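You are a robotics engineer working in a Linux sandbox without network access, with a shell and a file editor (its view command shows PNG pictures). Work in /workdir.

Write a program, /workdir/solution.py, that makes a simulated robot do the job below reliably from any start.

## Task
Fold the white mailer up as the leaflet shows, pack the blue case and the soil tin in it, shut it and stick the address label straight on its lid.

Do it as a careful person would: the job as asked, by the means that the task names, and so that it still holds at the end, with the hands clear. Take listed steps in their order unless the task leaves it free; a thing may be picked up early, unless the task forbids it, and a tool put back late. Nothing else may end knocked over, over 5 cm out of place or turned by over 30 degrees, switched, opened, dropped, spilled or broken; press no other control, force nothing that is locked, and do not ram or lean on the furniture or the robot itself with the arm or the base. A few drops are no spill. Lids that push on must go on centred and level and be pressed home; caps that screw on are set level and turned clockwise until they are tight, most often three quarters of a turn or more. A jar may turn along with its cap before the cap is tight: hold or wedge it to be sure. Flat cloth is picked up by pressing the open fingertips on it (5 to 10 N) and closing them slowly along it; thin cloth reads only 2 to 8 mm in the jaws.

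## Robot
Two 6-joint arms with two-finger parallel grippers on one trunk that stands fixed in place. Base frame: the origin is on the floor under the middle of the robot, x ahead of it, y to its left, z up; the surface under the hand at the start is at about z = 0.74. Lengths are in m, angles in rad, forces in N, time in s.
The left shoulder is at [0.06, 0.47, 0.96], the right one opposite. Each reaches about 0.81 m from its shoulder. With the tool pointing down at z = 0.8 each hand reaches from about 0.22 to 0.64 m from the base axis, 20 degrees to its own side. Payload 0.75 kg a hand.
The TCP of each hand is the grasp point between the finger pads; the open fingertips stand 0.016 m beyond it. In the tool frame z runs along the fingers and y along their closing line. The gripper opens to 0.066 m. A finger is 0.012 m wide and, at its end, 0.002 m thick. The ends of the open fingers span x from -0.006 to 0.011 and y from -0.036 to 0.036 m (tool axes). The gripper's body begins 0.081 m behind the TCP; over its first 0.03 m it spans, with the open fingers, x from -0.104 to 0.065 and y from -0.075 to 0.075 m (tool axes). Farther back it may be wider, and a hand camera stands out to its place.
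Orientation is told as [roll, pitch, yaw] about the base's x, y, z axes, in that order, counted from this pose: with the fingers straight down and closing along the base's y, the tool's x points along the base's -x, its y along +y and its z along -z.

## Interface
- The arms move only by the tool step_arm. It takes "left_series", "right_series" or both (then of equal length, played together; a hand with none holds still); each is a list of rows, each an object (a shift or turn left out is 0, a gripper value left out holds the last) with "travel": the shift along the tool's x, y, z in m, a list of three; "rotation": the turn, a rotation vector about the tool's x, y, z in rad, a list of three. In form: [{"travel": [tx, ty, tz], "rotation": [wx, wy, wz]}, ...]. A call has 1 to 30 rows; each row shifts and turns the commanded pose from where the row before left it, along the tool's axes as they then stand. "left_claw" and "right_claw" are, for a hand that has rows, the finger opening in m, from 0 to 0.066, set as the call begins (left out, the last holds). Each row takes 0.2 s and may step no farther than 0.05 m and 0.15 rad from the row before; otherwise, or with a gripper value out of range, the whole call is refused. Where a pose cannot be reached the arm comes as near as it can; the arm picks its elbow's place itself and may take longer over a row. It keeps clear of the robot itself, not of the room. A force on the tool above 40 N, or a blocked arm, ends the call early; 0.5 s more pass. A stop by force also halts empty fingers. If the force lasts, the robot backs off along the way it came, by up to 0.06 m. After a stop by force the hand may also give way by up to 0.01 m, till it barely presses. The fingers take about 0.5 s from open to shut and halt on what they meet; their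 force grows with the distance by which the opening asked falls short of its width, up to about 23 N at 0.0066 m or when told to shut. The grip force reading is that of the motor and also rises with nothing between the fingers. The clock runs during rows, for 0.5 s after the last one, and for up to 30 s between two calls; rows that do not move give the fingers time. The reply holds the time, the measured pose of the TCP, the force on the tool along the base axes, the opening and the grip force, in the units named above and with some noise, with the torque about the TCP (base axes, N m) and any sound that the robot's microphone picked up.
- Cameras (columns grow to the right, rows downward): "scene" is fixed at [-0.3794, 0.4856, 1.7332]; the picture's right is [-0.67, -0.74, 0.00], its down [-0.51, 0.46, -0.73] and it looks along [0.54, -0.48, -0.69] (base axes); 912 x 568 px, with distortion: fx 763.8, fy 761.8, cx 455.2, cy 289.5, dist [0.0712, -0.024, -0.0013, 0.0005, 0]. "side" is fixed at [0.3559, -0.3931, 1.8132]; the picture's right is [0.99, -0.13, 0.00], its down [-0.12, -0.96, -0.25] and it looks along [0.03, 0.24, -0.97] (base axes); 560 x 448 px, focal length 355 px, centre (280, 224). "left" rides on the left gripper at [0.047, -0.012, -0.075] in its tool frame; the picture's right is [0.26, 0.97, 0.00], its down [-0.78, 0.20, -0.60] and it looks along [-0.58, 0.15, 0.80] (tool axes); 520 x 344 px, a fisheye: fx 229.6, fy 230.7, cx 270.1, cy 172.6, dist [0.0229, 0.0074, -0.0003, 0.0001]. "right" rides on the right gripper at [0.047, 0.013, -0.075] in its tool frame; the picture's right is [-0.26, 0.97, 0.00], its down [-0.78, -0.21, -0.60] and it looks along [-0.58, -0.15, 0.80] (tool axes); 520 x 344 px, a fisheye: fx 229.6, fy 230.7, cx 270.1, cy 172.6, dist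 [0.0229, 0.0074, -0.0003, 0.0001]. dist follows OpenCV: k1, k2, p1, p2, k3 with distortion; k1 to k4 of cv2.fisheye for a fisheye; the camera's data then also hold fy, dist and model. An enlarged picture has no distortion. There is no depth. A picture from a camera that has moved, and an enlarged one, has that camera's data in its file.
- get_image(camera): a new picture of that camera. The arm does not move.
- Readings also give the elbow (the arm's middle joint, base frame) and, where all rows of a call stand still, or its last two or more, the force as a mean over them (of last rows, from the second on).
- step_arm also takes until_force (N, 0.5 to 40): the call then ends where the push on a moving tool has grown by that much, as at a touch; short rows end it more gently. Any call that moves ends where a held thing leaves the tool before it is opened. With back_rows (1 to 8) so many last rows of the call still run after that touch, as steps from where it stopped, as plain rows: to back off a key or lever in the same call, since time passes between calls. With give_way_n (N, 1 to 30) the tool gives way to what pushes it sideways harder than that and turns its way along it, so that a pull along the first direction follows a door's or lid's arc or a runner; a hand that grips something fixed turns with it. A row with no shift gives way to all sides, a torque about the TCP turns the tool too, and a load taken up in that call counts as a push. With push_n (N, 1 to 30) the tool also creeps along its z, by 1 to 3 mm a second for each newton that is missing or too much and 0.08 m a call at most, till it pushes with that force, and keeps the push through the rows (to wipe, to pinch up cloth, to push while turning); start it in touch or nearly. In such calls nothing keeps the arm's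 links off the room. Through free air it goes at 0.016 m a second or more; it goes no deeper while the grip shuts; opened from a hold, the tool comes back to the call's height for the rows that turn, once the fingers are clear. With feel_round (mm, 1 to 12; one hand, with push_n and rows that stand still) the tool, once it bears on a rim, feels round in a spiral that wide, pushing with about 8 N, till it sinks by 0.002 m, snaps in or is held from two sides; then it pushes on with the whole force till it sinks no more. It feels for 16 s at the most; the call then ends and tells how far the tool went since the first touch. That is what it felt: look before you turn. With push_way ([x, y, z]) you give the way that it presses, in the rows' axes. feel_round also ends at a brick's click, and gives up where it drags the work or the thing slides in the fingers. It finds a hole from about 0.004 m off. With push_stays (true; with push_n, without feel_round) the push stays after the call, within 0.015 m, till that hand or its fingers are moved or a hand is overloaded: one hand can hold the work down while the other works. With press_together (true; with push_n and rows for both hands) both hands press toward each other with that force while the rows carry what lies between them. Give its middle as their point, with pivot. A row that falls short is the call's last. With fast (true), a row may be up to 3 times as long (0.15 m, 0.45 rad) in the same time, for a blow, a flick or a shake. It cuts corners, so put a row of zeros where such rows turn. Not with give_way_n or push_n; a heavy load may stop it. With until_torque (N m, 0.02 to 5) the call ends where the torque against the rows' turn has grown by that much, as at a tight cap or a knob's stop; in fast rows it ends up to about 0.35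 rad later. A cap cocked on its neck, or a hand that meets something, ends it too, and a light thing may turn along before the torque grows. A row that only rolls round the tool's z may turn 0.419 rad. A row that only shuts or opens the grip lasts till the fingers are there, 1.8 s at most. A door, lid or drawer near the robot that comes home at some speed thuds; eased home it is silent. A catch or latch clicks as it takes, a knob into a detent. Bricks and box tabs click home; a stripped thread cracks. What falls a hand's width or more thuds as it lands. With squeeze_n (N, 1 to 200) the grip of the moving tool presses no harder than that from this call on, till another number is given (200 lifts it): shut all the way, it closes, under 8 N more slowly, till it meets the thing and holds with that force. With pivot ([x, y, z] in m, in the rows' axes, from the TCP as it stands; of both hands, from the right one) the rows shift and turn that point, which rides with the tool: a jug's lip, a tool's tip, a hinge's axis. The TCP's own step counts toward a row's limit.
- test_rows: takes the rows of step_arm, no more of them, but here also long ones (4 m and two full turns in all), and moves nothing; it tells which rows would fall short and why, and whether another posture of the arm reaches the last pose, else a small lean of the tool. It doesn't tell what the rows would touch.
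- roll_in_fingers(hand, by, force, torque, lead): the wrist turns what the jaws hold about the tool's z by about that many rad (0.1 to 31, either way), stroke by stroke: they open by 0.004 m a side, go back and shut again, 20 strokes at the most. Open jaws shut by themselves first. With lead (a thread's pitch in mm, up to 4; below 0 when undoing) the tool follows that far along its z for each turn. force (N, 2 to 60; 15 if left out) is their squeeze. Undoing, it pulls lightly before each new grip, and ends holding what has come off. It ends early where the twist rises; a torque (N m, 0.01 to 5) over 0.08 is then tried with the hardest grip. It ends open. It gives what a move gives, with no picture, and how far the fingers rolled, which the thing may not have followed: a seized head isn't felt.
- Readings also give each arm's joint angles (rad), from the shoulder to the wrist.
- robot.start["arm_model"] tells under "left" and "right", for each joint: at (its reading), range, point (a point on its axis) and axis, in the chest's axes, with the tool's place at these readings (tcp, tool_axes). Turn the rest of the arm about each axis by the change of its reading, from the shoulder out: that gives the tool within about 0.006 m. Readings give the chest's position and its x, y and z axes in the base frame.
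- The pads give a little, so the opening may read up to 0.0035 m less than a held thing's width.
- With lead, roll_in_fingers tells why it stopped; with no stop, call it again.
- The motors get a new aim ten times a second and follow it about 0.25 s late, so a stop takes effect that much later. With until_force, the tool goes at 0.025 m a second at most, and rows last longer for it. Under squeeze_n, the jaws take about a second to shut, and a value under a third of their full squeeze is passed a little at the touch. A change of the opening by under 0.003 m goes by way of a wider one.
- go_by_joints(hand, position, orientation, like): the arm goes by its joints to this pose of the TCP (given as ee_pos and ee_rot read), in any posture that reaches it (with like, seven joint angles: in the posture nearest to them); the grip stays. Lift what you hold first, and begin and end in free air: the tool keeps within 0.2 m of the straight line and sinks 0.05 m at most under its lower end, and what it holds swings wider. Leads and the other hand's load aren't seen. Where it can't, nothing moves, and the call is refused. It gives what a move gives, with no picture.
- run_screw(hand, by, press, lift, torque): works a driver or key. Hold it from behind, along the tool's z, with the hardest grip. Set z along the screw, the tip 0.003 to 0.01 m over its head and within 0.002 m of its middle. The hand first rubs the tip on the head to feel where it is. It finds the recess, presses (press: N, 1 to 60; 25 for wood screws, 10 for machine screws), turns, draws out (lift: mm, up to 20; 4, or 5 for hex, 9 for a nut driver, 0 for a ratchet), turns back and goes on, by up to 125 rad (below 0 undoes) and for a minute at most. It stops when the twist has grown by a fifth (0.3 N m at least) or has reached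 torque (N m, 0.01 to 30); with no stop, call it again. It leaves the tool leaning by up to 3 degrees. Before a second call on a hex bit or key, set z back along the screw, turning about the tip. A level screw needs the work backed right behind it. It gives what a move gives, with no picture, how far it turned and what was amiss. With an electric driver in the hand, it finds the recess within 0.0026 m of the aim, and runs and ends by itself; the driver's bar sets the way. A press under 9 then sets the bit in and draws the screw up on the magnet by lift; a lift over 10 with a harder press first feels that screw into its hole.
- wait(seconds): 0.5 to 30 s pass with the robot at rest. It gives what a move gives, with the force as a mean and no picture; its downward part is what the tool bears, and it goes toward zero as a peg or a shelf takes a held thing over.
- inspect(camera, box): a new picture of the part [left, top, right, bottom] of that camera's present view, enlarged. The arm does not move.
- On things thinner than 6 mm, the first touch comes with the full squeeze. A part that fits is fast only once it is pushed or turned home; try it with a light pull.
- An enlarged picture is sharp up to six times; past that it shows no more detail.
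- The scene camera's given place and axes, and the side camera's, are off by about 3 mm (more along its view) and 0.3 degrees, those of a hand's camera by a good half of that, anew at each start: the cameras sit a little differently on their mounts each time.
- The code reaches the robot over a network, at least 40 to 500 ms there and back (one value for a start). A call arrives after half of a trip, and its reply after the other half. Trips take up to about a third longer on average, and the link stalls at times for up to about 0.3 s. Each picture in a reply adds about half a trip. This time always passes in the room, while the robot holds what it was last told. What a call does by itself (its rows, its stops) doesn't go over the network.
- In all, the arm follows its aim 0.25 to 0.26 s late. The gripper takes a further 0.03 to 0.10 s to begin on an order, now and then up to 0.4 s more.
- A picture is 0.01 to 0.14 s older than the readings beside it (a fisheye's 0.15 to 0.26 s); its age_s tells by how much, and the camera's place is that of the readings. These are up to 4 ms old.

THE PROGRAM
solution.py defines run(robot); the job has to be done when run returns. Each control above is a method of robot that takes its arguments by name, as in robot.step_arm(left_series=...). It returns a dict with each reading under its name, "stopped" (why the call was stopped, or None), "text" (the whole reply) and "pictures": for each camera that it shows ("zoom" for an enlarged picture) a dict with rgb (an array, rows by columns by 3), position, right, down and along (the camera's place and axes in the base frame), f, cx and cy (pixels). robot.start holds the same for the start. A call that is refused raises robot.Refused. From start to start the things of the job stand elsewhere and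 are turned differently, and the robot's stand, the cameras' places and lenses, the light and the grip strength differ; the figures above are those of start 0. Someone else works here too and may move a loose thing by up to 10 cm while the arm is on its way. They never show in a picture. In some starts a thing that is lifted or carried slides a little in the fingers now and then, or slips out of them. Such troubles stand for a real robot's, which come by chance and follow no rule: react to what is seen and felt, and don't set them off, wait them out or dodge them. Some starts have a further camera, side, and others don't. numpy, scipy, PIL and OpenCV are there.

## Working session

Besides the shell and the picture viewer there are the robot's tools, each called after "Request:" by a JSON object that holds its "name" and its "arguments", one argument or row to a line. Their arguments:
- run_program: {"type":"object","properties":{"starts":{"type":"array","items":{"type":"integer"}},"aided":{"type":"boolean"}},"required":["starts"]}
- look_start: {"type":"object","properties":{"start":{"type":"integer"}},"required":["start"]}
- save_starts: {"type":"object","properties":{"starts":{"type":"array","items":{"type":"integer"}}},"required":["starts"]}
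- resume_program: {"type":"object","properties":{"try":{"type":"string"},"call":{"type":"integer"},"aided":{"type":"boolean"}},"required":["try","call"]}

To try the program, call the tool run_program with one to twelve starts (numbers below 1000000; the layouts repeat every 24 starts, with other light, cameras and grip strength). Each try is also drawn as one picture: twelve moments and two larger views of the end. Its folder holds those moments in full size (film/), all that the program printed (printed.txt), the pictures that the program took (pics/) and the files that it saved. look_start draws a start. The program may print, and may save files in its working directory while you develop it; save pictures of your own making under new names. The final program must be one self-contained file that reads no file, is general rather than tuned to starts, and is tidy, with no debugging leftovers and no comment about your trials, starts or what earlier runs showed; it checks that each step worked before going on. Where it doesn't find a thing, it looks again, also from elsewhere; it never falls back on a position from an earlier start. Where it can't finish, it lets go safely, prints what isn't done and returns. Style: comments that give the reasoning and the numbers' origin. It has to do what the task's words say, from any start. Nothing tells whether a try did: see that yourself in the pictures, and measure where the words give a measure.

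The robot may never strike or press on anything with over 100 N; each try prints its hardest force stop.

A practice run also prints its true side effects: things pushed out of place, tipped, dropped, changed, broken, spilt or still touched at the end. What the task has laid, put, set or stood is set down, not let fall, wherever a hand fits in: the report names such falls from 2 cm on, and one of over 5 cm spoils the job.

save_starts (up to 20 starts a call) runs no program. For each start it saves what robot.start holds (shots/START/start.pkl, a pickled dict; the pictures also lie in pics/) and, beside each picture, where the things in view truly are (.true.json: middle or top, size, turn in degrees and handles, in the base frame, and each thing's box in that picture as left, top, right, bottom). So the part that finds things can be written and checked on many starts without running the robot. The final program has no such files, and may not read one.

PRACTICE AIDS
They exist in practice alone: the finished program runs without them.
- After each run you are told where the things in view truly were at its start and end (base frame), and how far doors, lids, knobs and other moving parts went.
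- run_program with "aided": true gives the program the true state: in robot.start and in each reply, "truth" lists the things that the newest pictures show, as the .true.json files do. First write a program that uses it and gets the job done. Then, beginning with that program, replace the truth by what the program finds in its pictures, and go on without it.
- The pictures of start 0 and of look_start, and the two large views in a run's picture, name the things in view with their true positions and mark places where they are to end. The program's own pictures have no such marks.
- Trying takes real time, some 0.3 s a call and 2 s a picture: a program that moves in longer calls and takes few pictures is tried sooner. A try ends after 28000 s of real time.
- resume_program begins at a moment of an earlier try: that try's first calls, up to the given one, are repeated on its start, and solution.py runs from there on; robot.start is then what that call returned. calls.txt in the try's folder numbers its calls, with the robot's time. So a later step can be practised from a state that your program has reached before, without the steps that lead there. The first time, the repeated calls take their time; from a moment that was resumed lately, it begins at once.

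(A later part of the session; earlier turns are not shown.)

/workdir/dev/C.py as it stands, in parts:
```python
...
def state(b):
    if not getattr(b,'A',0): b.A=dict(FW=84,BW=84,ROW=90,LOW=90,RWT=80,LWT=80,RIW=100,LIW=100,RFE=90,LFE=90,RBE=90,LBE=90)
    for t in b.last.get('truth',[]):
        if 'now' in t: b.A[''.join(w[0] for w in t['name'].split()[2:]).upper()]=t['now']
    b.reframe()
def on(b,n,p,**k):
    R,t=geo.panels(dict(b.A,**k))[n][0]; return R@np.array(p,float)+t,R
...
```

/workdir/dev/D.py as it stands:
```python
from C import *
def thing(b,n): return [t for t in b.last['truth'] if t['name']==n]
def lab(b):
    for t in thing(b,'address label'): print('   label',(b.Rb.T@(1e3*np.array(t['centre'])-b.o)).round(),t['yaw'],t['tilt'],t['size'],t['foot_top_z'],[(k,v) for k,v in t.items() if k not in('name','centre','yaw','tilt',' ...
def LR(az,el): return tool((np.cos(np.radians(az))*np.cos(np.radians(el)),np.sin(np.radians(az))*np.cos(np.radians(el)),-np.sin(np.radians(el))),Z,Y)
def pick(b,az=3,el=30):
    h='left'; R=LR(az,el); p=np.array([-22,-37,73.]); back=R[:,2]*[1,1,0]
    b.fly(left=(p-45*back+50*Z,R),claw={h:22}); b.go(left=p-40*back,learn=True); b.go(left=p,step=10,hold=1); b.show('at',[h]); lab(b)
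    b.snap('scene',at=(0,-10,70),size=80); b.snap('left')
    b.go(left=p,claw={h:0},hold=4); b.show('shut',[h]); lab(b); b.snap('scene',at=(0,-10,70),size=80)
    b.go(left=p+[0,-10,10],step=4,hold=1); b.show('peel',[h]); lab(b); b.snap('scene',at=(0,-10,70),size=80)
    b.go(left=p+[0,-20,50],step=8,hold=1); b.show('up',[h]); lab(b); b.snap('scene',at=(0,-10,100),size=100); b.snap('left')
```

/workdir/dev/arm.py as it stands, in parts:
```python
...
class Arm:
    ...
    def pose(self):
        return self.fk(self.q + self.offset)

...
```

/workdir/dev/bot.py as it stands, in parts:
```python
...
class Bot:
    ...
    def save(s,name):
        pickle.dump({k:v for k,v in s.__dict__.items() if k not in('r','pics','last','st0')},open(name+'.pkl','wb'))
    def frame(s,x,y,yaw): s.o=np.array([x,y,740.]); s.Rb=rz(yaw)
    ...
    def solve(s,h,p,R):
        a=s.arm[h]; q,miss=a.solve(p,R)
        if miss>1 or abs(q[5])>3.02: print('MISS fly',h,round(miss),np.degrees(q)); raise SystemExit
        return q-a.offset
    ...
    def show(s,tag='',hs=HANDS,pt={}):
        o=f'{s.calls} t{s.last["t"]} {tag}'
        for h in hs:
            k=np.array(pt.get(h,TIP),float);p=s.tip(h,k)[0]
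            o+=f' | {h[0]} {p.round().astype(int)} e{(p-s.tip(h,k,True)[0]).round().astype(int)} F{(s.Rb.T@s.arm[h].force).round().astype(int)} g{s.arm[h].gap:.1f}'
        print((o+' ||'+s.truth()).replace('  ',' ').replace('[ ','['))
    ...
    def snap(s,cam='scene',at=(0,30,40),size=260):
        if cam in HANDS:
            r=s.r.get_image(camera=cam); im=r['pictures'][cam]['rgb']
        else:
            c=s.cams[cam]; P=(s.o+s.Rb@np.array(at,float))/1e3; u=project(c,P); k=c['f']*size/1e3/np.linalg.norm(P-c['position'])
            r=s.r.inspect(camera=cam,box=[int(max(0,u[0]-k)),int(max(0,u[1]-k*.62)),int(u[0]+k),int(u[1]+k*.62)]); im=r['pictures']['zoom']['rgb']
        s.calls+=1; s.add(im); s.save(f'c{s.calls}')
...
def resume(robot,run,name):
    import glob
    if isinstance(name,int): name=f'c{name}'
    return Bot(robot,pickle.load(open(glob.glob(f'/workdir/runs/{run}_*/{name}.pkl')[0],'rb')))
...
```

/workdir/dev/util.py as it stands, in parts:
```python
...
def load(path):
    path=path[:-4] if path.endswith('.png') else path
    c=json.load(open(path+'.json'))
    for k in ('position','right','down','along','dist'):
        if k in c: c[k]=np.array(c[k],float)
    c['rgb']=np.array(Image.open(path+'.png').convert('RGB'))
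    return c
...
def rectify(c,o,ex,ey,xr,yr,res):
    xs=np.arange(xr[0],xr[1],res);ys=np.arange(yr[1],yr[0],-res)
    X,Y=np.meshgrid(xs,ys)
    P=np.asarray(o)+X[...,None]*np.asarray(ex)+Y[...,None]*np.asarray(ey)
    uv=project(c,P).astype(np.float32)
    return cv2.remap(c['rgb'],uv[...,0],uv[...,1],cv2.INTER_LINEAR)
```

View /workdir/snap.png

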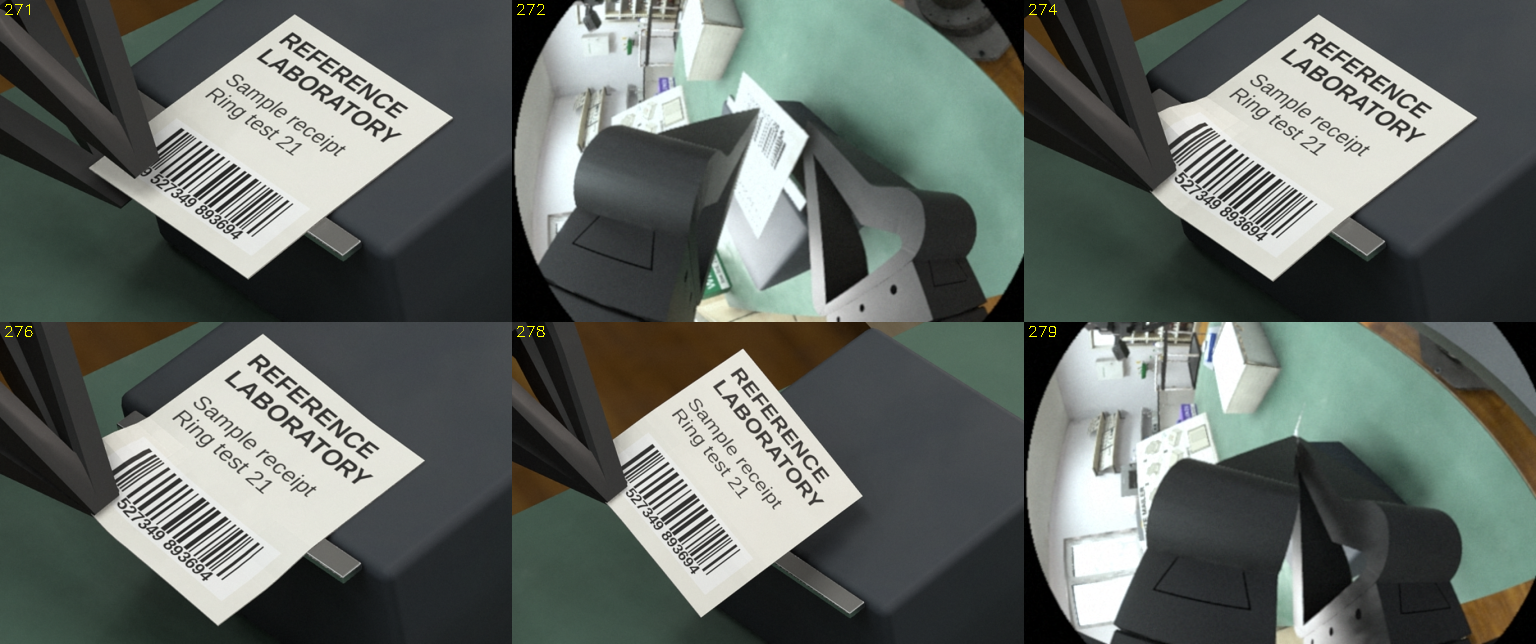

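```bash
cd /workdir; cat >> dev/D.py <<'E'
def lay(b,az=3,el=30):
    h,o='left','right'; R=LR(az,el); g=np.array([-22,-37+8,0.]); z=59
    b.fly(left=(g+[11,0,z+75],R),right=((110,0,130),pose(1,20,5)),claw={o:0})
    b.go(left=g+[11,0,z+50],learn=True); b.show('hover'); lab(b)
    b.go(left=g+[11,0,z+36],step=5,hold=1); b.show('touch',[h]); lab(b); b.snap('scene',at=(0,0,70),size=110)
    b.go(left=[g+[6,0,z+25],g+[2.5,0,z+15]],step=5,hold=1); b.show('half',[h]); lab(b)
    b.go(left=g+[0,0,z+6],step=4,hold=1); b.show('low',[h]); lab(b); b.snap('scene',at=(0,0,70),size=110)
    p=np.array([22,8,z+.7]); b.go(right=[p+[10,0,40],p+8*Z]); b.go(right=p,step=4,push={o:(0,0,-4)},hold=2); b.show('press'); lab(b); b.snap('scene',at=(0,0,70),size=110)
    b.go(left=g+[0,0,z+8],claw={h:10},hold=2); b.show('open',[h]); lab(b); b.snap('scene',at=(0,0,70),size=110)
    b.go(left=[g+[-10,-6,z+8],g+[-30,-15,z+12],g+[-60,-15,z+40]],step=8); b.show('out',[h]); lab(b); b.snap('scene',at=(0,0,70),size=110)
    b.go(right=[p+10*Z,p+[60,0,80]],push={o:(0,0,0)}); b.show('free'); lab(b); b.snap('scene',at=(0,0,70),size=110)
E
cat > solution.py <<'E'
from sys import path; path.insert(0,'/workdir/dev')
from D import *
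def run(robot):
    b=resume(robot,'072',279); b.skip=(); b.mute=('wall','wing','ear')
    b.frame(358,26,-103); lay(b)
E
```

```text
(no output)
```

Request:
{"name": "resume_program", "arguments": {
  "try": "072_start14",
  "call": 279,
  "aided": true
}}

```text
start 14: the program ran to its end; ended at 574 s after 16 calls; force stops 0; side effects: none; picture: runs/073_start14/film.png
truly, at the start (base frame, m): white mailer middle [0.324, 0.005, 0.741], turned -89.0 degrees; blue case middle [0.468, -0.297, 0.757], turned 19.0 degrees; white mailer inside top [0.328, 0.005, 0.743], turned -89.0 degrees; soil tin middle [0.494, -0.37, 0.757], turned 19.0 degrees; address label middle [0.312, 0.359, 0.815], turned -76.0 degrees; white mailer left outer wall middle [0.322, 0.127, 0.741], turned to -0.0 degrees (shut 90.0, open 0.0); white mailer left back ear middle [0.409, 0.122, 0.741], turned to 0.0 degrees (shut 90.0, open 0.0); white mailer back wall middle [0.412, 0.006, 0.741], turned to -0.0 degrees (shut 90.0, open 0.0); white mailer left wall top middle [0.322, 0.16, 0.741], turned to 0.0 degrees (shut 90.0, open 0.0); white mailer left front ear middle [0.235, 0.12, 0.741], turned to -0.0 degrees (shut 90.0, open 0.0); white mailer front wall middle [0.236, 0.003, 0.741], turned to 0.0 degrees (shut 90.0, open 0.0); white mailer left inner wall middle [0.321, 0.191, 0.741], turned to 0.0 degrees (shut 90.0, open 0.0); white mailer left lid wing middle [0.498, 0.111, 0.741], turned to 0.0 degrees (shut 90.0, open 0.0); white mailer lid middle [0.498, 0.007, 0.741], turned to -0.0 degrees (shut 90.0, open 0.0); white mailer right outer wall middle [0.325, -0.118, 0.741], turned to -0.0 degrees (shut 90.0, open 0.0); white mailer right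 back ear middle [0.412, -0.11, 0.741], turned to 0.0 degrees (shut 90.0, open 0.0)
truly, at the end (base frame, m): white mailer middle [0.358, 0.027, 0.741], turned -103.0 degrees; blue case middle [0.468, -0.297, 0.757], turned 19.0 degrees; soil tin middle [0.494, -0.37, 0.757], turned 19.0 degrees; address label middle [0.369, 0.028, 0.799], turned -103.0 degrees; white mailer left wall top middle [0.378, 0.115, 0.8], turned to 79.9 degrees (shut 90.0, open 0.0); white mailer left front ear middle [0.343, 0.123, 0.772], turned to 89.5 degrees (shut 90.0, open 0.0); white mailer left inner wall middle [0.377, 0.111, 0.772], turned to 99.3 degrees (shut 90.0, open 0.0); white mailer left outer wall middle [0.379, 0.118, 0.771], turned to 89.5 degrees (shut 90.0, open 0.0); white mailer left lid wing middle [0.383, 0.1, 0.776], turned to 103.1 degrees (shut 90.0, open 0.0); white mailer right wall top middle [0.337, -0.061, 0.8], turned to 79.5 degrees (shut 90.0, open 0.0); white mailer lid middle [0.366, 0.025, 0.797], turned to 98.8 degrees (shut 90.0, open 0.0); white mailer right lid wing middle [0.347, -0.052, 0.776], turned to 97.2 degrees (shut 90.0, open 0.0); white mailer tuck flap middle [0.307, 0.039, 0.769], turned to 79.6 degrees (shut 90.0, open 0.0); white mailer right inner wall middle [0.338, -0.058, 0.772], turned to 99.6 degrees (shut 90.0, open 0.0); white mailer front wall middle [0.297, 0.041, 0.77], turned to 83.5 degrees (shut 90.0, open 0.0); white mailer right outer wall middle [0.336, -0.064, 0.771], turned to 89.5 degrees (shut 90.0, open 0.0)
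truly, parts that move: white mailer left outer wall turns from 90 (shut) to 0 (open) degrees: -0 at the start, -0 to 89.5 on the way, 89.5 at the end; white mailer left back ear turns from 90 (shut) to 0 (open) degrees: 0 at the start, 0 to 89.5 on the way, 89.5 at the end; white mailer back wall turns from 90 (shut) to 0 (open) degrees: -0 at the start, -0 to 83.5 on the way, 83.5 at the end; white mailer left wall top turns from 90 (shut) to 0 (open) degrees: 0 at the start, 0 to 79.9 on the way, 79.9 at the end; white mailer left front ear turns from 90 (shut) to 0 (open) degrees: -0 at the start, -0 to 89.5 on the way, 89.5 at the end; white mailer front wall turns from 90 (shut) to 0 (open) degrees: 0 at the start, 0 to 83.5 on the way, 83.5 at the end; white mailer left inner wall turns from 90 (shut) to 0 (open) degrees: 0 at the start, 0 to 99.3 on the way, 99.3 at the end; white mailer left lid wing turns from 90 (shut) to 0 (open) degrees: 0 at the start, 0 to 103.1 on the way, 103.1 at the end
281 t558.7 hover | l [-14 -28 111] e[-3 1 2] F[0 0 0] g0.0 | r [111 -2 129] e[1 -2 -1] F[0 0 1] g0.0 || box[0 0 1]-103 L=98 TF=80
   label [-3.  9. 96.] -104.0 41 [0.07, 0.085, 0.0] [0.809, 0.863] []
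282 t560.2 touch | l [-11 -28 94] e[0 1 -1] F[-2 -3 1] g0.0 || box[0 0 1]-103 L=98 TF=80
   label [ 3.  9. 82.] -103.0 35 [0.07, 0.085, 0.0] [0.8, 0.844] []
284 t562.5 half | l [-19 -30 72] e[0 -1 -2] F[2 1 0] g0.0 || box[0 0 1]-103 L=98 TF=80
   label [ 0.  8. 70.] -103.0 13 [0.07, 0.085, 0.0] [0.798, 0.821] []
285 t563.9 low | l [-21 -28 64] e[1 1 -1] F[-1 -3 2] g0.0 || box[0 0 1]-103 L=98 TF=80
   label [-2. 10. 66.] -102.0 5 [0.07, 0.085, 0.0] [0.798, 0.813] []
288 t567.4 press | l [-21 -28 64] e[1 1 -1] F[-2 -3 1] g0.0 | r [22 9 60] e[0 1 0] F[5 0 10] g0.0 || box[0 0 1]-103 L=99 TF=80
   label [-2. 11. 65.] -102.0 6 [0.07, 0.085, 0.0] [0.798, 0.813] []
290 t568.8 open | l [-22 -30 63] e[0 -1 -4] F[1 3 -3] g9.9 || box[-1 0 1]-103 L=99 TF=80
   label [-4. 10. 62.] -102.0 4 [0.07, 0.085, 0.0] [0.798, 0.806] []
292 t572.0 out | l [-81 -44 97] e[1 0 -2] F[1 3 -3] g9.9 || box[-1 0 1]-103 L=99 TF=80
   label [-4. 10. 60.] -102.0 4 [0.07, 0.085, 0.0] [0.798, 0.803] []
294 t573.9 free | l [-81 -44 97] e[1 0 -2] F[1 2 -2] g9.9 | r [82  8 138] e[0 0 -2] F[-3 2 -1] g0.0 || box[-1 0 1]-103 L=99 TF=80
   label [-4. 10. 59.] -103.0 2 [0.07, 0.085, 0.0] [0.797, 0.801] []
```

View /workdir/snap.png

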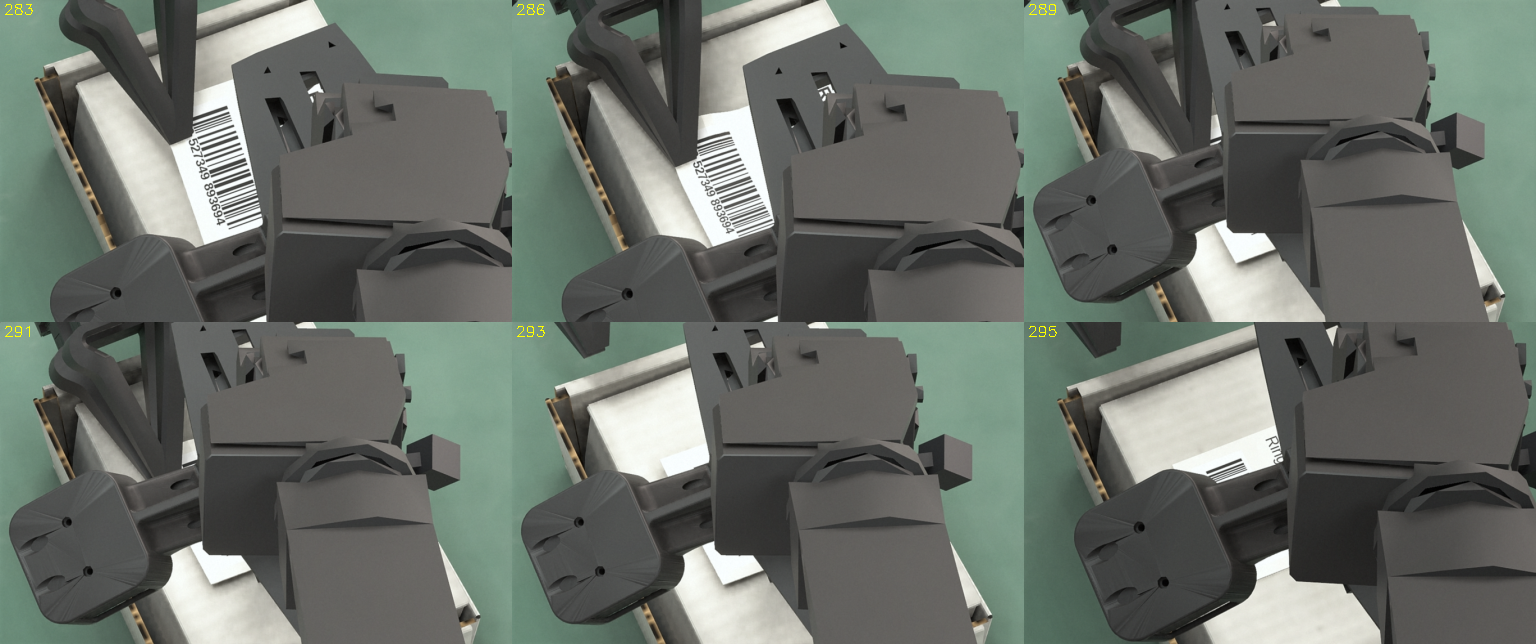

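```bash
cd /workdir
cat > solution.py <<'E'
from sys import path; path.insert(0,'/workdir/dev')
from D import *
def run(robot):
    b=resume(robot,'073',295); b.skip=(); b.mute=('side','wing','ear','inner','outer','top')
    state(b); z=59
    h,o='right','left'
    for x in (-28,-4,20):
        b.go(right=[(x,45,z+25),(x,45,z+6)]); b.go(right=(x,45,z+1),step=3,push={h:(0,0,-3)},hold=1)
        b.go(right=(x,-27,z-1),step=10); b.show('wiped',[h]); lab(b); b.go(right=(x,-27,z+15),push={h:(0,0,0)})
    b.go(right=(120,0,140))
    b.fly(left=((-30,85,100),pose(-1,28,0)),right=((30,-85,100),pose(1,28,0)),claw={o:0})
    b.go(left=(-10,80,47),right=(10,-80,47),learn=True); b.show('at')
    for y,f in ((72,2),(68,4),(66,7),(65,10)):
        b.go(left=(-10,y,47),right=(10,-y,47),push={o:(0,-f,0),h:(0,f,0)},step=3,hold=2,ramp=True); b.show('sq')
    b.snap('scene',at=(0,0,50),size=130)
    b.go(left=(-30,85,47),right=(30,-85,47),push={o:(0,0,0),h:(0,0,0)},step=5,ramp=True)
    b.go(left=[(-30,85,100),(-200,0,140)],right=[(30,-85,100),(250,0,140)]); b.show('free'); lab(b)
    b.snap('scene',at=(0,0,50),size=130); b.snap('side',at=(0,0,50),size=130)
E
```

```text
(no output)
```

Request:
{"name": "resume_program", "arguments": {
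  "try": "073_start14",
  "call": 295,
  "aided": true
}}

```text
start 14: the program ran to its end; ended at 608 s after 21 calls; force stops 0; side effects: post label is still touched; picture: runs/074_start14/film.png
truly, at the start (base frame, m): white mailer middle [0.324, 0.005, 0.741], turned -89.0 degrees; blue case middle [0.468, -0.297, 0.757], turned 19.0 degrees; white mailer inside top [0.328, 0.005, 0.743], turned -89.0 degrees; soil tin middle [0.494, -0.37, 0.757], turned 19.0 degrees; address label middle [0.312, 0.359, 0.815], turned -76.0 degrees; white mailer left outer wall middle [0.322, 0.127, 0.741], turned to -0.0 degrees (shut 90.0, open 0.0); white mailer left back ear middle [0.409, 0.122, 0.741], turned to 0.0 degrees (shut 90.0, open 0.0); white mailer back wall middle [0.412, 0.006, 0.741], turned to -0.0 degrees (shut 90.0, open 0.0); white mailer left wall top middle [0.322, 0.16, 0.741], turned to 0.0 degrees (shut 90.0, open 0.0); white mailer left front ear middle [0.235, 0.12, 0.741], turned to -0.0 degrees (shut 90.0, open 0.0); white mailer front wall middle [0.236, 0.003, 0.741], turned to 0.0 degrees (shut 90.0, open 0.0); white mailer left inner wall middle [0.321, 0.191, 0.741], turned to 0.0 degrees (shut 90.0, open 0.0); white mailer left lid wing middle [0.498, 0.111, 0.741], turned to 0.0 degrees (shut 90.0, open 0.0); white mailer lid middle [0.498, 0.007, 0.741], turned to -0.0 degrees (shut 90.0, open 0.0); white mailer right outer wall middle [0.325, -0.118, 0.741], turned to -0.0 degrees (shut 90.0, open 0.0); white mailer right back ear middle [0.412, -0.11, 0.741], turned to 0.0 degrees (shut 90.0, open 0.0)
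truly, at the end (base frame, m): white mailer middle [0.269, 0.043, 0.741], turned -107.0 degrees; blue case middle [0.468, -0.297, 0.757], turned 19.0 degrees; white mailer inside top [0.273, 0.042, 0.743], turned -107.0 degrees; soil tin middle [0.494, -0.37, 0.757], turned 19.0 degrees; address label middle [0.28, 0.043, 0.799], turned -106.0 degrees; white mailer lid middle [0.277, 0.04, 0.797], turned to 99.0 degrees (shut 90.0, open 0.0); white mailer right lid wing middle [0.254, -0.035, 0.776], turned to 97.2 degrees (shut 90.0, open 0.0); white mailer back wall middle [0.328, 0.025, 0.77], turned to 83.3 degrees (shut 90.0, open 0.0); white mailer right wall top middle [0.243, -0.044, 0.8], turned to 79.5 degrees (shut 90.0, open 0.0); white mailer right inner wall middle [0.244, -0.04, 0.772], turned to 99.6 degrees (shut 90.0, open 0.0); white mailer right back ear middle [0.278, -0.054, 0.772], turned to 89.8 degrees (shut 90.0, open 0.0); white mailer right outer wall middle [0.242, -0.047, 0.771], turned to 89.6 degrees (shut 90.0, open 0.0); white mailer tuck flap middle [0.218, 0.058, 0.769], turned to 79.4 degrees (shut 90.0, open 0.0); white mailer front wall middle [0.209, 0.061, 0.77], turned to 83.5 degrees (shut 90.0, open 0.0); white mailer left lid wing middle [0.298, 0.114, 0.776], turned to 103.1 degrees (shut 90.0, open 0.0); white mailer left wall top middle [0.295, 0.129, 0.8], turned to 79.9 degrees (shut 90.0, open 0.0)
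truly, parts that move: white mailer left outer wall turns from 90 (shut) to 0 (open) degrees: -0 at the start, -0 to 89.5 on the way, 89.5 at the end; white mailer left back ear turns from 90 (shut) to 0 (open) degrees: 0 at the start, 0 to 0 on the way, 0 at the end; white mailer back wall turns from 90 (shut) to 0 (open) degrees: -0 at the start, -0 to 83.5 on the way, 83.3 at the end; white mailer left wall top turns from 90 (shut) to 0 (open) degrees: 0 at the start, 0 to 79.9 on the way, 79.9 at the end; white mailer left front ear turns from 90 (shut) to 0 (open) degrees: -0 at the start, -0 to 89.5 on the way, 89.5 at the end; white mailer front wall turns from 90 (shut) to 0 (open) degrees: 0 at the start, 0 to 83.5 on the way, 83.5 at the end; white mailer left inner wall turns from 90 (shut) to 0 (open) degrees: 0 at the start, 0 to 99.3 on the way, 99.3 at the end; white mailer left lid wing turns from 90 (shut) to 0 (open) degrees: 0 at the start, 0 to 103.1 on the way, 103.1 at the end
298 t579.4 wiped | r [-28 -12 62] e[0 15 4] F[-3 3 5] g0.0 || box[-2 -55  1]-102 L=99 BW=84 TF=80 FW=84
   label [ -6. -43.  59.] -102.0 2 [0.07, 0.085, 0.0] [0.797, 0.801] []
302 t585.2 wiped | r [0 -21 49] e[4 6 -9] F[-5 2 1] g0.0 || box[-2 -101  1]-104 BW=84 L=99
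   label [ -6. -90.  59.] -103.0 2 [0.07, 0.085, 0.0] [0.797, 0.801] []
306 t591.0 wiped | r [24 -22 48] e[4  5 -10] F[-5 2 -1] g0.0 || box[-2 -101  1]-103 BW=84 L=99
   label [ -6. -90.  59.] -103.0 2 [0.07, 0.085, 0.0] [0.797, 0.801] []
310 t600.5 at | l [-8 79 48] e[2 -1 1] F[-2 -3 0] g0.0 | r [3 -75 61] e[-7 5 14] F[6 -1 11] g0.0 || box[-12 -98  1]-103 L=99 BW=84 TF=80 FW=84
311 t602.2 sq | l [-9 66 41] e[1 -6 -6] F[2 4 -1] g0.0 | r [1 -72 61] e[-9 0 14] F[6 -4 19] g0.0 || box[-16 -96  1]-104 L=99 BW=83 TF=80 FW=84
312 t603.7 sq | l [-6 57 39] e[4 -11 -8] F[1 3 -2] g0.0 | r [0 -64 61] e[-10  4 14] F[2 -7 15] g0.0 || box[-17 -87  1]-105 L=99 BW=83 TF=79 FW=84
313 t604.9 sq | l [-4 56 41] e[6 -10 -6] F[2 3 -2] g0.0 | r [0 -64 61] e[-10  2 14] F[-3 -6 16] g0.0 || box[-17 -87  1]-105 L=99 BW=83 TF=79 FW=84
314 t606.1 sq | l [1 49 40] e[11 -16 -7] F[1 3 -2] g0.0 | r [5 -44 61] e[-5 21 14] F[-1 -6 17] g0.0 || box[-13 -68  1]-106 L=99 BW=83 TF=79 FW=84
MISS left 9 [-110.4   46.1  131.3]
```

View /workdir/snap.png

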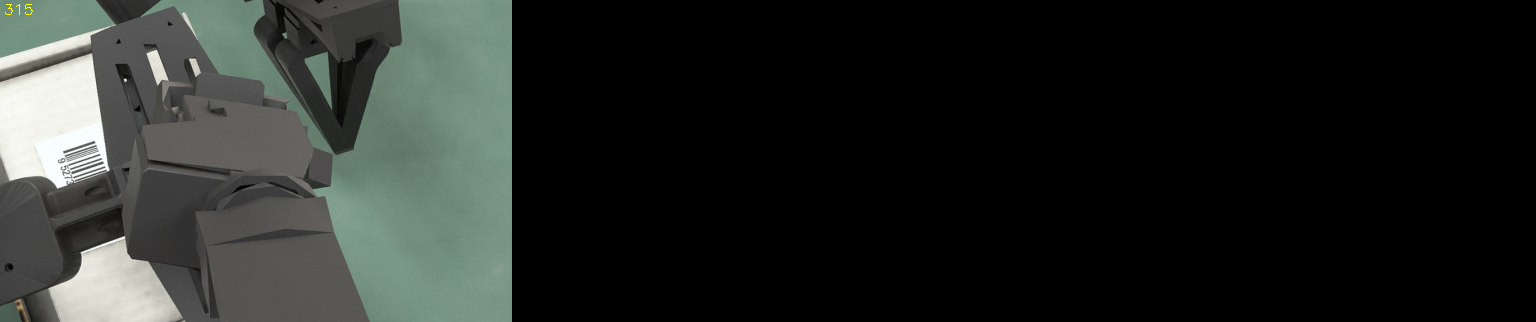

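```bash
cd /workdir; cat > solution.py <<'E'
from sys import path; path.insert(0,'/workdir/dev')
from D import *
def run(robot):
    b=resume(robot,'073',295); b.skip=(); b.mute=('side','wing','ear','inner','outer','top')
    state(b); z=59
    h,o='right','left'
    b.fly(left=((-30,85,100),pose(-1,28,10)),right=((30,-85,100),pose(1,28,-10)),claw={o:0})
    b.go(left=(-10,80,45),right=(10,-80,45),learn=True); b.show('at')
    for y,f in ((73,2),(70,4),(68,7),(66,10),(65,14)):
        b.go(left=(-10,y,45),right=(10,-y,45),push={o:(0,-f,0),h:(0,f,0)},step=3,hold=2,ramp=True); b.show('sq')
    b.snap('scene',at=(0,0,50),size=130)
    b.go(left=(-30,85,47),right=(30,-85,47),push={o:(0,0,0),h:(0,0,0)},step=5,ramp=True)
    b.go(left=[(-30,85,100),(-200,0,120)],right=[(30,-85,100),(250,0,140)]); b.show('free'); lab(b)
    b.snap('scene',at=(0,0,50),size=130); b.snap('side',at=(0,0,50),size=130)
E
```

```text
(no output)
```

Request:
{"name": "resume_program", "arguments": {
  "try": "073_start14",
  "call": 295,
  "aided": true
}}

```text
start 14: the program ran to its end; ended at 581 s after 2 calls; force stops 0; side effects: none; picture: runs/075_start14/film.png
truly, at the start (base frame, m): white mailer middle [0.324, 0.005, 0.741], turned -89.0 degrees; blue case middle [0.468, -0.297, 0.757], turned 19.0 degrees; white mailer inside top [0.328, 0.005, 0.743], turned -89.0 degrees; soil tin middle [0.494, -0.37, 0.757], turned 19.0 degrees; address label middle [0.312, 0.359, 0.815], turned -76.0 degrees; white mailer left outer wall middle [0.322, 0.127, 0.741], turned to -0.0 degrees (shut 90.0, open 0.0); white mailer left back ear middle [0.409, 0.122, 0.741], turned to 0.0 degrees (shut 90.0, open 0.0); white mailer back wall middle [0.412, 0.006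, 0.741], turned to -0.0 degrees (shut 90.0, open 0.0); white mailer left wall top middle [0.322, 0.16, 0.741], turned to 0.0 degrees (shut 90.0, open 0.0); white mailer left front ear middle [0.235, 0.12, 0.741], turned to -0.0 degrees (shut 90.0, open 0.0); white mailer front wall middle [0.236, 0.003, 0.741], turned to 0.0 degrees (shut 90.0, open 0.0); white mailer left inner wall middle [0.321, 0.191, 0.741], turned to 0.0 degrees (shut 90.0, open 0.0); white mailer left lid wing middle [0.498, 0.111, 0.741], turned to 0.0 degrees (shut 90.0, open 0.0); white mailer lid middle [0.498, 0.007, 0.741], turned to -0.0 degrees (shut 90.0, open 0.0); white mailer right outer wall middle [0.325, -0.118, 0.741], turned to -0.0 degrees (shut 90.0, open 0.0); white mailer right back ear middle [0.412, -0.11, 0.741], turned to 0.0 degrees (shut 90.0, open 0.0)
truly, at the end (base frame, m): white mailer middle [0.358, 0.027, 0.741], turned -103.0 degrees; blue case middle [0.468, -0.297, 0.757], turned 19.0 degrees; white mailer inside top [0.361, 0.026, 0.743], turned -103.0 degrees; soil tin middle [0.494, -0.37, 0.757], turned 19.0 degrees; address label middle [0.369, 0.028, 0.799], turned -103.0 degrees; white mailer back wall middle [0.418, 0.012, 0.77], turned to 83.5 degrees (shut 90.0, open 0.0); white mailer front wall middle [0.297, 0.041, 0.77], turned to 83.5 degrees (shut 90.0, open 0.0); white mailer tuck flap middle [0.306, 0.039, 0.769], turned to 79.6 degrees (shut 90.0, open 0.0); white mailer lid middle [0.366, 0.025, 0.797], turned to 98.8 degrees (shut 90.0, open 0.0); white mailer right front ear middle [0.302, -0.053, 0.772], turned to 89.5 degrees (shut 90.0, open 0.0); white mailer left lid wing middle [0.383, 0.1, 0.776], turned to 103.1 degrees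 (shut 90.0, open 0.0); white mailer left wall top middle [0.378, 0.114, 0.8], turned to 79.9 degrees (shut 90.0, open 0.0); white mailer left inner wall middle [0.377, 0.111, 0.772], turned to 99.3 degrees (shut 90.0, open 0.0); white mailer right wall top middle [0.337, -0.061, 0.8], turned to 79.5 degrees (shut 90.0, open 0.0); white mailer right inner wall middle [0.338, -0.058, 0.772], turned to 99.6 degrees (shut 90.0, open 0.0); white mailer left outer wall middle [0.379, 0.118, 0.771], turned to 89.5 degrees (shut 90.0, open 0.0)
truly, parts that move: white mailer left outer wall turns from 90 (shut) to 0 (open) degrees: -0 at the start, -0 to 89.5 on the way, 89.5 at the end; white mailer left back ear turns from 90 (shut) to 0 (open) degrees: 0 at the start, 0 to 0 on the way, 0 at the end; white mailer back wall turns from 90 (shut) to 0 (open) degrees: -0 at the start, -0 to 83.5 on the way, 83.5 at the end; white mailer left wall top turns from 90 (shut) to 0 (open) degrees: 0 at the start, 0 to 79.9 on the way, 79.9 at the end; white mailer left front ear turns from 90 (shut) to 0 (open) degrees: -0 at the start, -0 to 89.5 on the way, 89.5 at the end; white mailer front wall turns from 90 (shut) to 0 (open) degrees: 0 at the start, 0 to 83.5 on the way, 83.5 at the end; white mailer left inner wall turns from 90 (shut) to 0 (open) degrees: 0 at the start, 0 to 99.3 on the way, 99.3 at the end; white mailer left lid wing turns from 90 (shut) to 0 (open) degrees: 0 at the start, 0 to 103.1 on the way, 103.1 at the end
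297 t581.1 at | l [-11 81 46] e[-1 1 1] F[-2 -3 1] g0.0 | r [8 -79 48] e[-2 1 3] F[2 -1 1] g0.0 || box[0 0 1]-103 BW=84 FW=84 TF=80 L=99
MISS left 1 [-17.5  68.1  58.5]
```

View /workdir/snap.png

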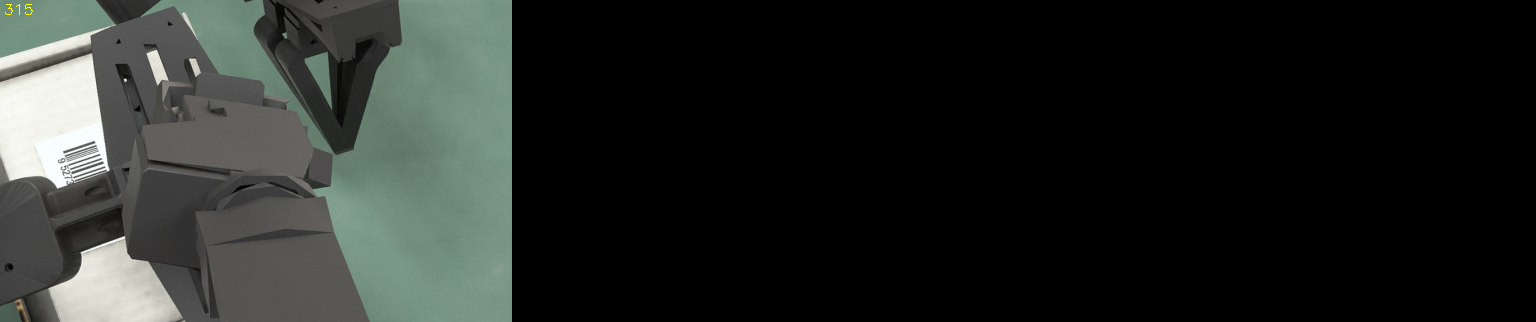

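```bash
cd /workdir; sed -i 's/pose(-1,28,10)/pose(-1,28,-10)@rz(180)/; s/pose(1,28,-10)/pose(1,22,8)/' solution.py; cat > /tmp/t.py <<'E'
import sys; sys.path.insert(0,'/workdir/dev')
from C import *
b=Dry(358,27,-103)
for h,p,R in (('left',(-10,80,45),pose(-1,28,-10)@rz(180)),('left',(-10,80,45),pose(-1,28,10)),('right',(10,-80,45),pose(1,22,8))):
    q,m=b.arm[h].solve(b.o+b.Rb@(np.array(p)-R@TIP),b.Rb@R); print(np.degrees(q),m)
E
python /tmp/t.py
```

```text
[39.6 56.8 53.2 31.7 68.6 17.6] 9.388252417055563e-05
[  43.2   43.9   79.    31.8   38.5 -174.2] 0.00018691891123440125
[ 68.6  36.7  90.6  -8.5  29.9 -93.5] 0.000285842424987447
```

Request:
{"name": "resume_program", "arguments": {
  "try": "073_start14",
  "call": 295,
  "aided": true
}}

```text
start 14: the program ran to its end; ended at 589 s after 12 calls; force stops 0; side effects: none; picture: runs/076_start14/film.png
truly, at the start (base frame, m): white mailer middle [0.324, 0.005, 0.741], turned -89.0 degrees; blue case middle [0.468, -0.297, 0.757], turned 19.0 degrees; white mailer inside top [0.328, 0.005, 0.743], turned -89.0 degrees; soil tin middle [0.494, -0.37, 0.757], turned 19.0 degrees; address label middle [0.312, 0.359, 0.815], turned -76.0 degrees; white mailer left outer wall middle [0.322, 0.127, 0.741], turned to -0.0 degrees (shut 90.0, open 0.0); white mailer left back ear middle [0.409, 0.122, 0.741], turned to 0.0 degrees (shut 90.0, open 0.0); white mailer back wall middle [0.412, 0.006, 0.741], turned to -0.0 degrees (shut 90.0, open 0.0); white mailer left wall top middle [0.322, 0.16, 0.741], turned to 0.0 degrees (shut 90.0, open 0.0); white mailer left front ear middle [0.235, 0.12, 0.741], turned to -0.0 degrees (shut 90.0, open 0.0); white mailer front wall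 middle [0.236, 0.003, 0.741], turned to 0.0 degrees (shut 90.0, open 0.0); white mailer left inner wall middle [0.321, 0.191, 0.741], turned to 0.0 degrees (shut 90.0, open 0.0); white mailer left lid wing middle [0.498, 0.111, 0.741], turned to 0.0 degrees (shut 90.0, open 0.0); white mailer lid middle [0.498, 0.007, 0.741], turned to -0.0 degrees (shut 90.0, open 0.0); white mailer right outer wall middle [0.325, -0.118, 0.741], turned to -0.0 degrees (shut 90.0, open 0.0); white mailer right back ear middle [0.412, -0.11, 0.741], turned to 0.0 degrees (shut 90.0, open 0.0)
truly, at the end (base frame, m): white mailer middle [0.358, 0.022, 0.741], turned -90.0 degrees; blue case middle [0.468, -0.297, 0.757], turned 19.0 degrees; soil tin middle [0.494, -0.37, 0.757], turned 19.0 degrees; address label middle [0.363, 0.026, 0.799], turned -89.0 degrees; white mailer left wall top middle [0.358, 0.112, 0.8], turned to 79.7 degrees (shut 90.0, open 0.0); white mailer left outer wall middle [0.358, 0.116, 0.771], turned to 89.6 degrees (shut 90.0, open 0.0); white mailer left inner wall middle [0.358, 0.108, 0.772], turned to 99.4 degrees (shut 90.0, open 0.0); white mailer left lid wing middle [0.36, 0.099, 0.776], turned to 103.1 degrees (shut 90.0, open 0.0); white mailer left front ear middle [0.325, 0.112, 0.769], turned to 89.5 degrees (shut 90.0, open 0.0); label feeder middle [0.352, 0.368, 0.777], turned -76.0 degrees; white mailer right wall top middle [0.358, -0.068, 0.8], turned to 79.6 degrees (shut 90.0, open 0.0); white mailer right front ear middle [0.326, -0.068, 0.769], turned to 89.5 degrees (shut 90.0, open 0.0); white mailer right outer wall middle [0.358, -0.071, 0.771], turned to 89.6 degrees (shut 90.0, open 0.0); white mailer right inner wall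 middle [0.358, -0.064, 0.772], turned to 99.6 degrees (shut 90.0, open 0.0); white mailer right lid wing middle [0.36, -0.057, 0.776], turned to 97.2 degrees (shut 90.0, open 0.0); white mailer lid middle [0.36, 0.022, 0.797], turned to 92.9 degrees (shut 90.0, open 0.0)
truly, parts that move: white mailer left outer wall turns from 90 (shut) to 0 (open) degrees: -0 at the start, -0 to 89.6 on the way, 89.6 at the end; white mailer left back ear turns from 90 (shut) to 0 (open) degrees: 0 at the start, 0 to 0 on the way, 0 at the end; white mailer back wall turns from 90 (shut) to 0 (open) degrees: -0 at the start, -0 to 89.3 on the way, 89.3 at the end; white mailer left wall top turns from 90 (shut) to 0 (open) degrees: 0 at the start, 0 to 79.9 on the way, 79.7 at the end; white mailer left front ear turns from 90 (shut) to 0 (open) degrees: -0 at the start, -0 to 89.5 on the way, 89.5 at the end; white mailer front wall turns from 90 (shut) to 0 (open) degrees: 0 at the start, 0 to 91.3 on the way, 91.3 at the end; white mailer left inner wall turns from 90 (shut) to 0 (open) degrees: 0 at the start, 0 to 99.4 on the way, 99.4 at the end; white mailer left lid wing turns from 90 (shut) to 0 (open) degrees: 0 at the start, 0 to 103.1 on the way, 103.1 at the end
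297 t577.2 at | l [-9 81 44] e[1 1 -1] F[-2 -6 0] g0.0 | r [11 -76 46] e[1 4 1] F[3 -1 1] g0.0 || box[0 0 1]-103 FW=84 BW=84 TF=80 L=99
298 t578.8 sq | l [-12 73 39] e[-2 0 -6] F[2 9 -2] g0.0 | r [7 -72 45] e[-3 1 0] F[5 -4 2] g0.0 || box[-1 0 2]-103 BW=84 FW=84 TF=80 L=99
299 t580.0 sq | l [-14 69 40] e[-4 -1 -5] F[-1 5 -2] g0.0 | r [9 -71 45] e[-1 -1 0] F[-2 -4 2] g0.0 || box[-2 -2 2]-102 BW=85 FW=86 TF=81 L=97
300 t581.3 sq | l [-14 67 40] e[-4 -1 -5] F[-1 7 -1] g0.0 | r [10 -62 45] e[0 6 0] F[-3 -6 -1] g0.0 || box[2 2 1]-95 BW=88 FW=91 TF=85 L=94
301 t582.5 sq | l [-15 66 39] e[-5 0 -6] F[0 15 -2] g0.0 | r [11 -62 45] e[1 4 0] F[0 -9 0] g0.0 || box[1 2 2]-94 BW=89 FW=91 TF=86 L=93
302 t583.7 sq | l [-15 67 42] e[-4 2 -3] F[-3 12 -2] g0.0 | r [12 -61 45] e[2 4 0] F[3 -13 -1] g0.0 || box[1 2 2]-93 BW=89 FW=91 TF=86 L=93
305 t588.5 free | l [-199  -2 117] e[1 -2 -3] F[1 4 0] g0.0 | r [245 -2 141] e[-5 -2 1] F[-2 1 -1] g0.0 || box[4 1 1]-90
   label [-1.  5. 59.] -89.0 2 [0.07, 0.085, 0.0] [0.797, 0.801] []
```

View /workdir/snap.png

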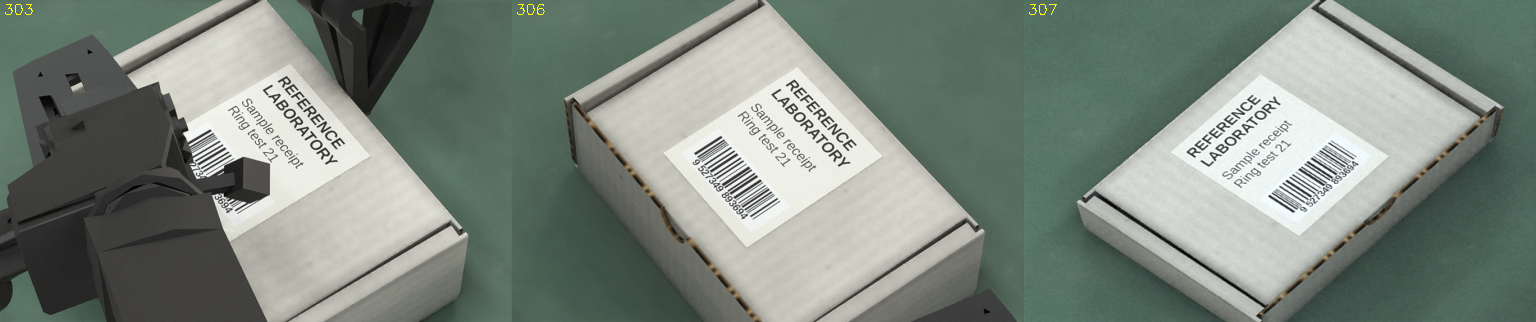

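```bash
cd /workdir
cat > /tmp/m.py <<'E'
import sys; sys.path.insert(0,'/workdir/dev')
from util import *
ims=[]
for s in range(24):
    c=load(f'/workdir/shots/{s}/pics/000_side')
    im=rectify(c,(0,0,.74),(0,-1,0),(1,0,0),(-.66,.66),(.12,.9),.004).copy()
    cv2.putText(im,str(s),(3,16),0,.6,(255,255,0),2)
    for sy in(-.47,.47): cv2.circle(im,(int((sy+.66)/.004),int((.9-.06)/.004)),int(.595/.004),(255,0,0),1)
    ims.append(im)
Image.fromarray(np.vstack([np.hstack(ims[i:i+4]) for i in range(0,24,4)])).save('/tmp/m.png')
import json
for s in range(24):
    T={}
    for c in ('side','scene','left','right'):
        for t in json.load(open(f'/workdir/shots/{s}/pics/000_{c}.true.json'))['things']: T[t['name']]=t
    c=load(f'/workdir/shots/{s}/pics/000_scene'); d=load(f'/workdir/shots/{s}/pics/000_side')
    print(s,T['white mailer']['foot_top_z'],T['address label']['centre'][2],T['blue case']['size'],T['soil tin']['size'][0],c['position'].round(2),c['rgb'].shape[:2],round(c['f']),d['position'].round(2),d['rgb'].shape[:2],round(d['f']))
E
python /tmp/m.py
```

```text
0 [0.74, 0.743] 0.815 [0.1, 0.034, 0.018] 0.044 [-0.38  0.49  1.73] (568, 912) 764 [ 0.36 -0.39  1.81] (448, 560) 355
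1 [0.74, 0.743] 0.815 [0.1, 0.034, 0.018] 0.044 [0.22 0.59 1.62] (568, 912) 554 [ 0.15 -0.32  1.8 ] (448, 560) 451
2 [0.74, 0.743] 0.815 [0.1, 0.034, 0.018] 0.044 [0.46 0.7  1.4 ] (568, 912) 692 [ 0.24 -0.06  1.88] (448, 560) 357
3 [0.74, 0.743] 0.815 [0.1, 0.034, 0.018] 0.044 [-0.14 -0.91  2.03] (568, 912) 648 [ 0.09 -0.12  1.96] (448, 560) 561
4 [0.74, 0.743] 0.815 [0.1, 0.034, 0.018] 0.044 [-0.07 -0.82  2.06] (568, 912) 728 [ 0.39 -0.21  2.01] (448, 560) 534
5 [0.74, 0.743] 0.815 [0.1, 0.034, 0.018] 0.044 [1.06 0.23 1.4 ] (568, 912) 759 [ 0.1  -0.15  1.77] (448, 560) 443
6 [0.74, 0.743] 0.815 [0.1, 0.034, 0.018] 0.044 [ 1.09 -0.26  1.55] (568, 912) 566 [ 0.22 -0.25  1.8 ] (448, 560) 478
7 [0.74, 0.743] 0.815 [0.1, 0.034, 0.018] 0.044 [0.46 1.2  1.59] (568, 912) 764 [0.22 0.24 1.88] (448, 560) 473
8 [0.74, 0.743] 0.815 [0.1, 0.034, 0.018] 0.044 [ 0.01 -0.48  1.72] (568, 912) 673 [ 0.61 -0.31  1.88] (448, 560) 460
9 [0.74, 0.743] 0.815 [0.1, 0.034, 0.018] 0.044 [-0.05 -0.62  1.6 ] (568, 912) 668 [ 0.25 -0.05  1.87] (448, 560) 512
10 [0.74, 0.743] 0.815 [0.1, 0.034, 0.018] 0.044 [0.42 0.77 1.57] (568, 912) 592 [0.21 0.13 1.83] (448, 560) 457
11 [0.74, 0.743] 0.815 [0.1, 0.034, 0.018] 0.044 [0.47 0.7  1.63] (568, 912) 571 [ 0.18 -0.2   1.83] (448, 560) 500
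12 [0.74, 0.743] 0.815 [0.1, 0.034, 0.018] 0.044 [-0.07 -1.38  1.97] (568, 912) 764 [ 0.05 -0.27  1.83] (448, 560) 528
13 [0.74, 0.743] 0.815 [0.1, 0.034, 0.018] 0.044 [0.23 1.09 1.76] (568, 912) 764 [ 0.16 -0.02  1.81] (448, 560) 516
14 [0.74, 0.743] 0.815 [0.1, 0.034, 0.018] 0.044 [ 0.   -0.46  1.67] (568, 912) 699 [0.06 0.36 2.14] (448, 560) 514
15 [0.74, 0.743] 0.815 [0.1, 0.034, 0.018] 0.044 [0.07 0.88 1.4 ] (568, 912) 749 [ 0.22 -0.06  1.87] (448, 560) 498
16 [0.74, 0.743] 0.815 [0.1, 0.034, 0.018] 0.044 [0.34 0.7  1.59] (568, 912) 556 [ 0.21 -0.12  1.85] (448, 560) 383
17 [0.74, 0.743] 0.815 [0.1, 0.034, 0.018] 0.044 [0.32 0.65 1.44] (568, 912) 626 [0.1  0.24 2.13] (448, 560) 538
18 [0.74, 0.743] 0.815 [0.1, 0.034, 0.018] 0.044 [0.28 0.66 1.54] (568, 912) 634 [ 0.18 -0.04  1.84] (448, 560) 488
19 [0.74, 0.743] 0.815 [0.1, 0.034, 0.018] 0.044 [-0.54 -0.86  2.08] (568, 912) 764 [ 0.21 -0.27  1.82] (448, 560) 445
20 [0.74, 0.743] 0.815 [0.1, 0.034, 0.018] 0.044 [-0.14  0.39  1.56] (568, 912) 658 [ 0.4  -0.32  1.83] (448, 560) 378
21 [0.74, 0.743] 0.815 [0.1, 0.034, 0.018] 0.044 [0.2  0.8  1.39] (568, 912) 702 [ 0.27 -0.28  1.82] (448, 560) 413
22 [0.74, 0.743] 0.815 [0.1, 0.034, 0.018] 0.044 [0.38 0.84 1.38] (568, 912) 723 [-0.01  0.16  2.12] (448, 560) 615
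23 [0.74, 0.743] 0.815 [0.1, 0.034, 0.018] 0.044 [ 0.94 -0.57  1.54] (568, 912) 658 [ 0.16 -0.22  1.85] (448, 560) 352
```

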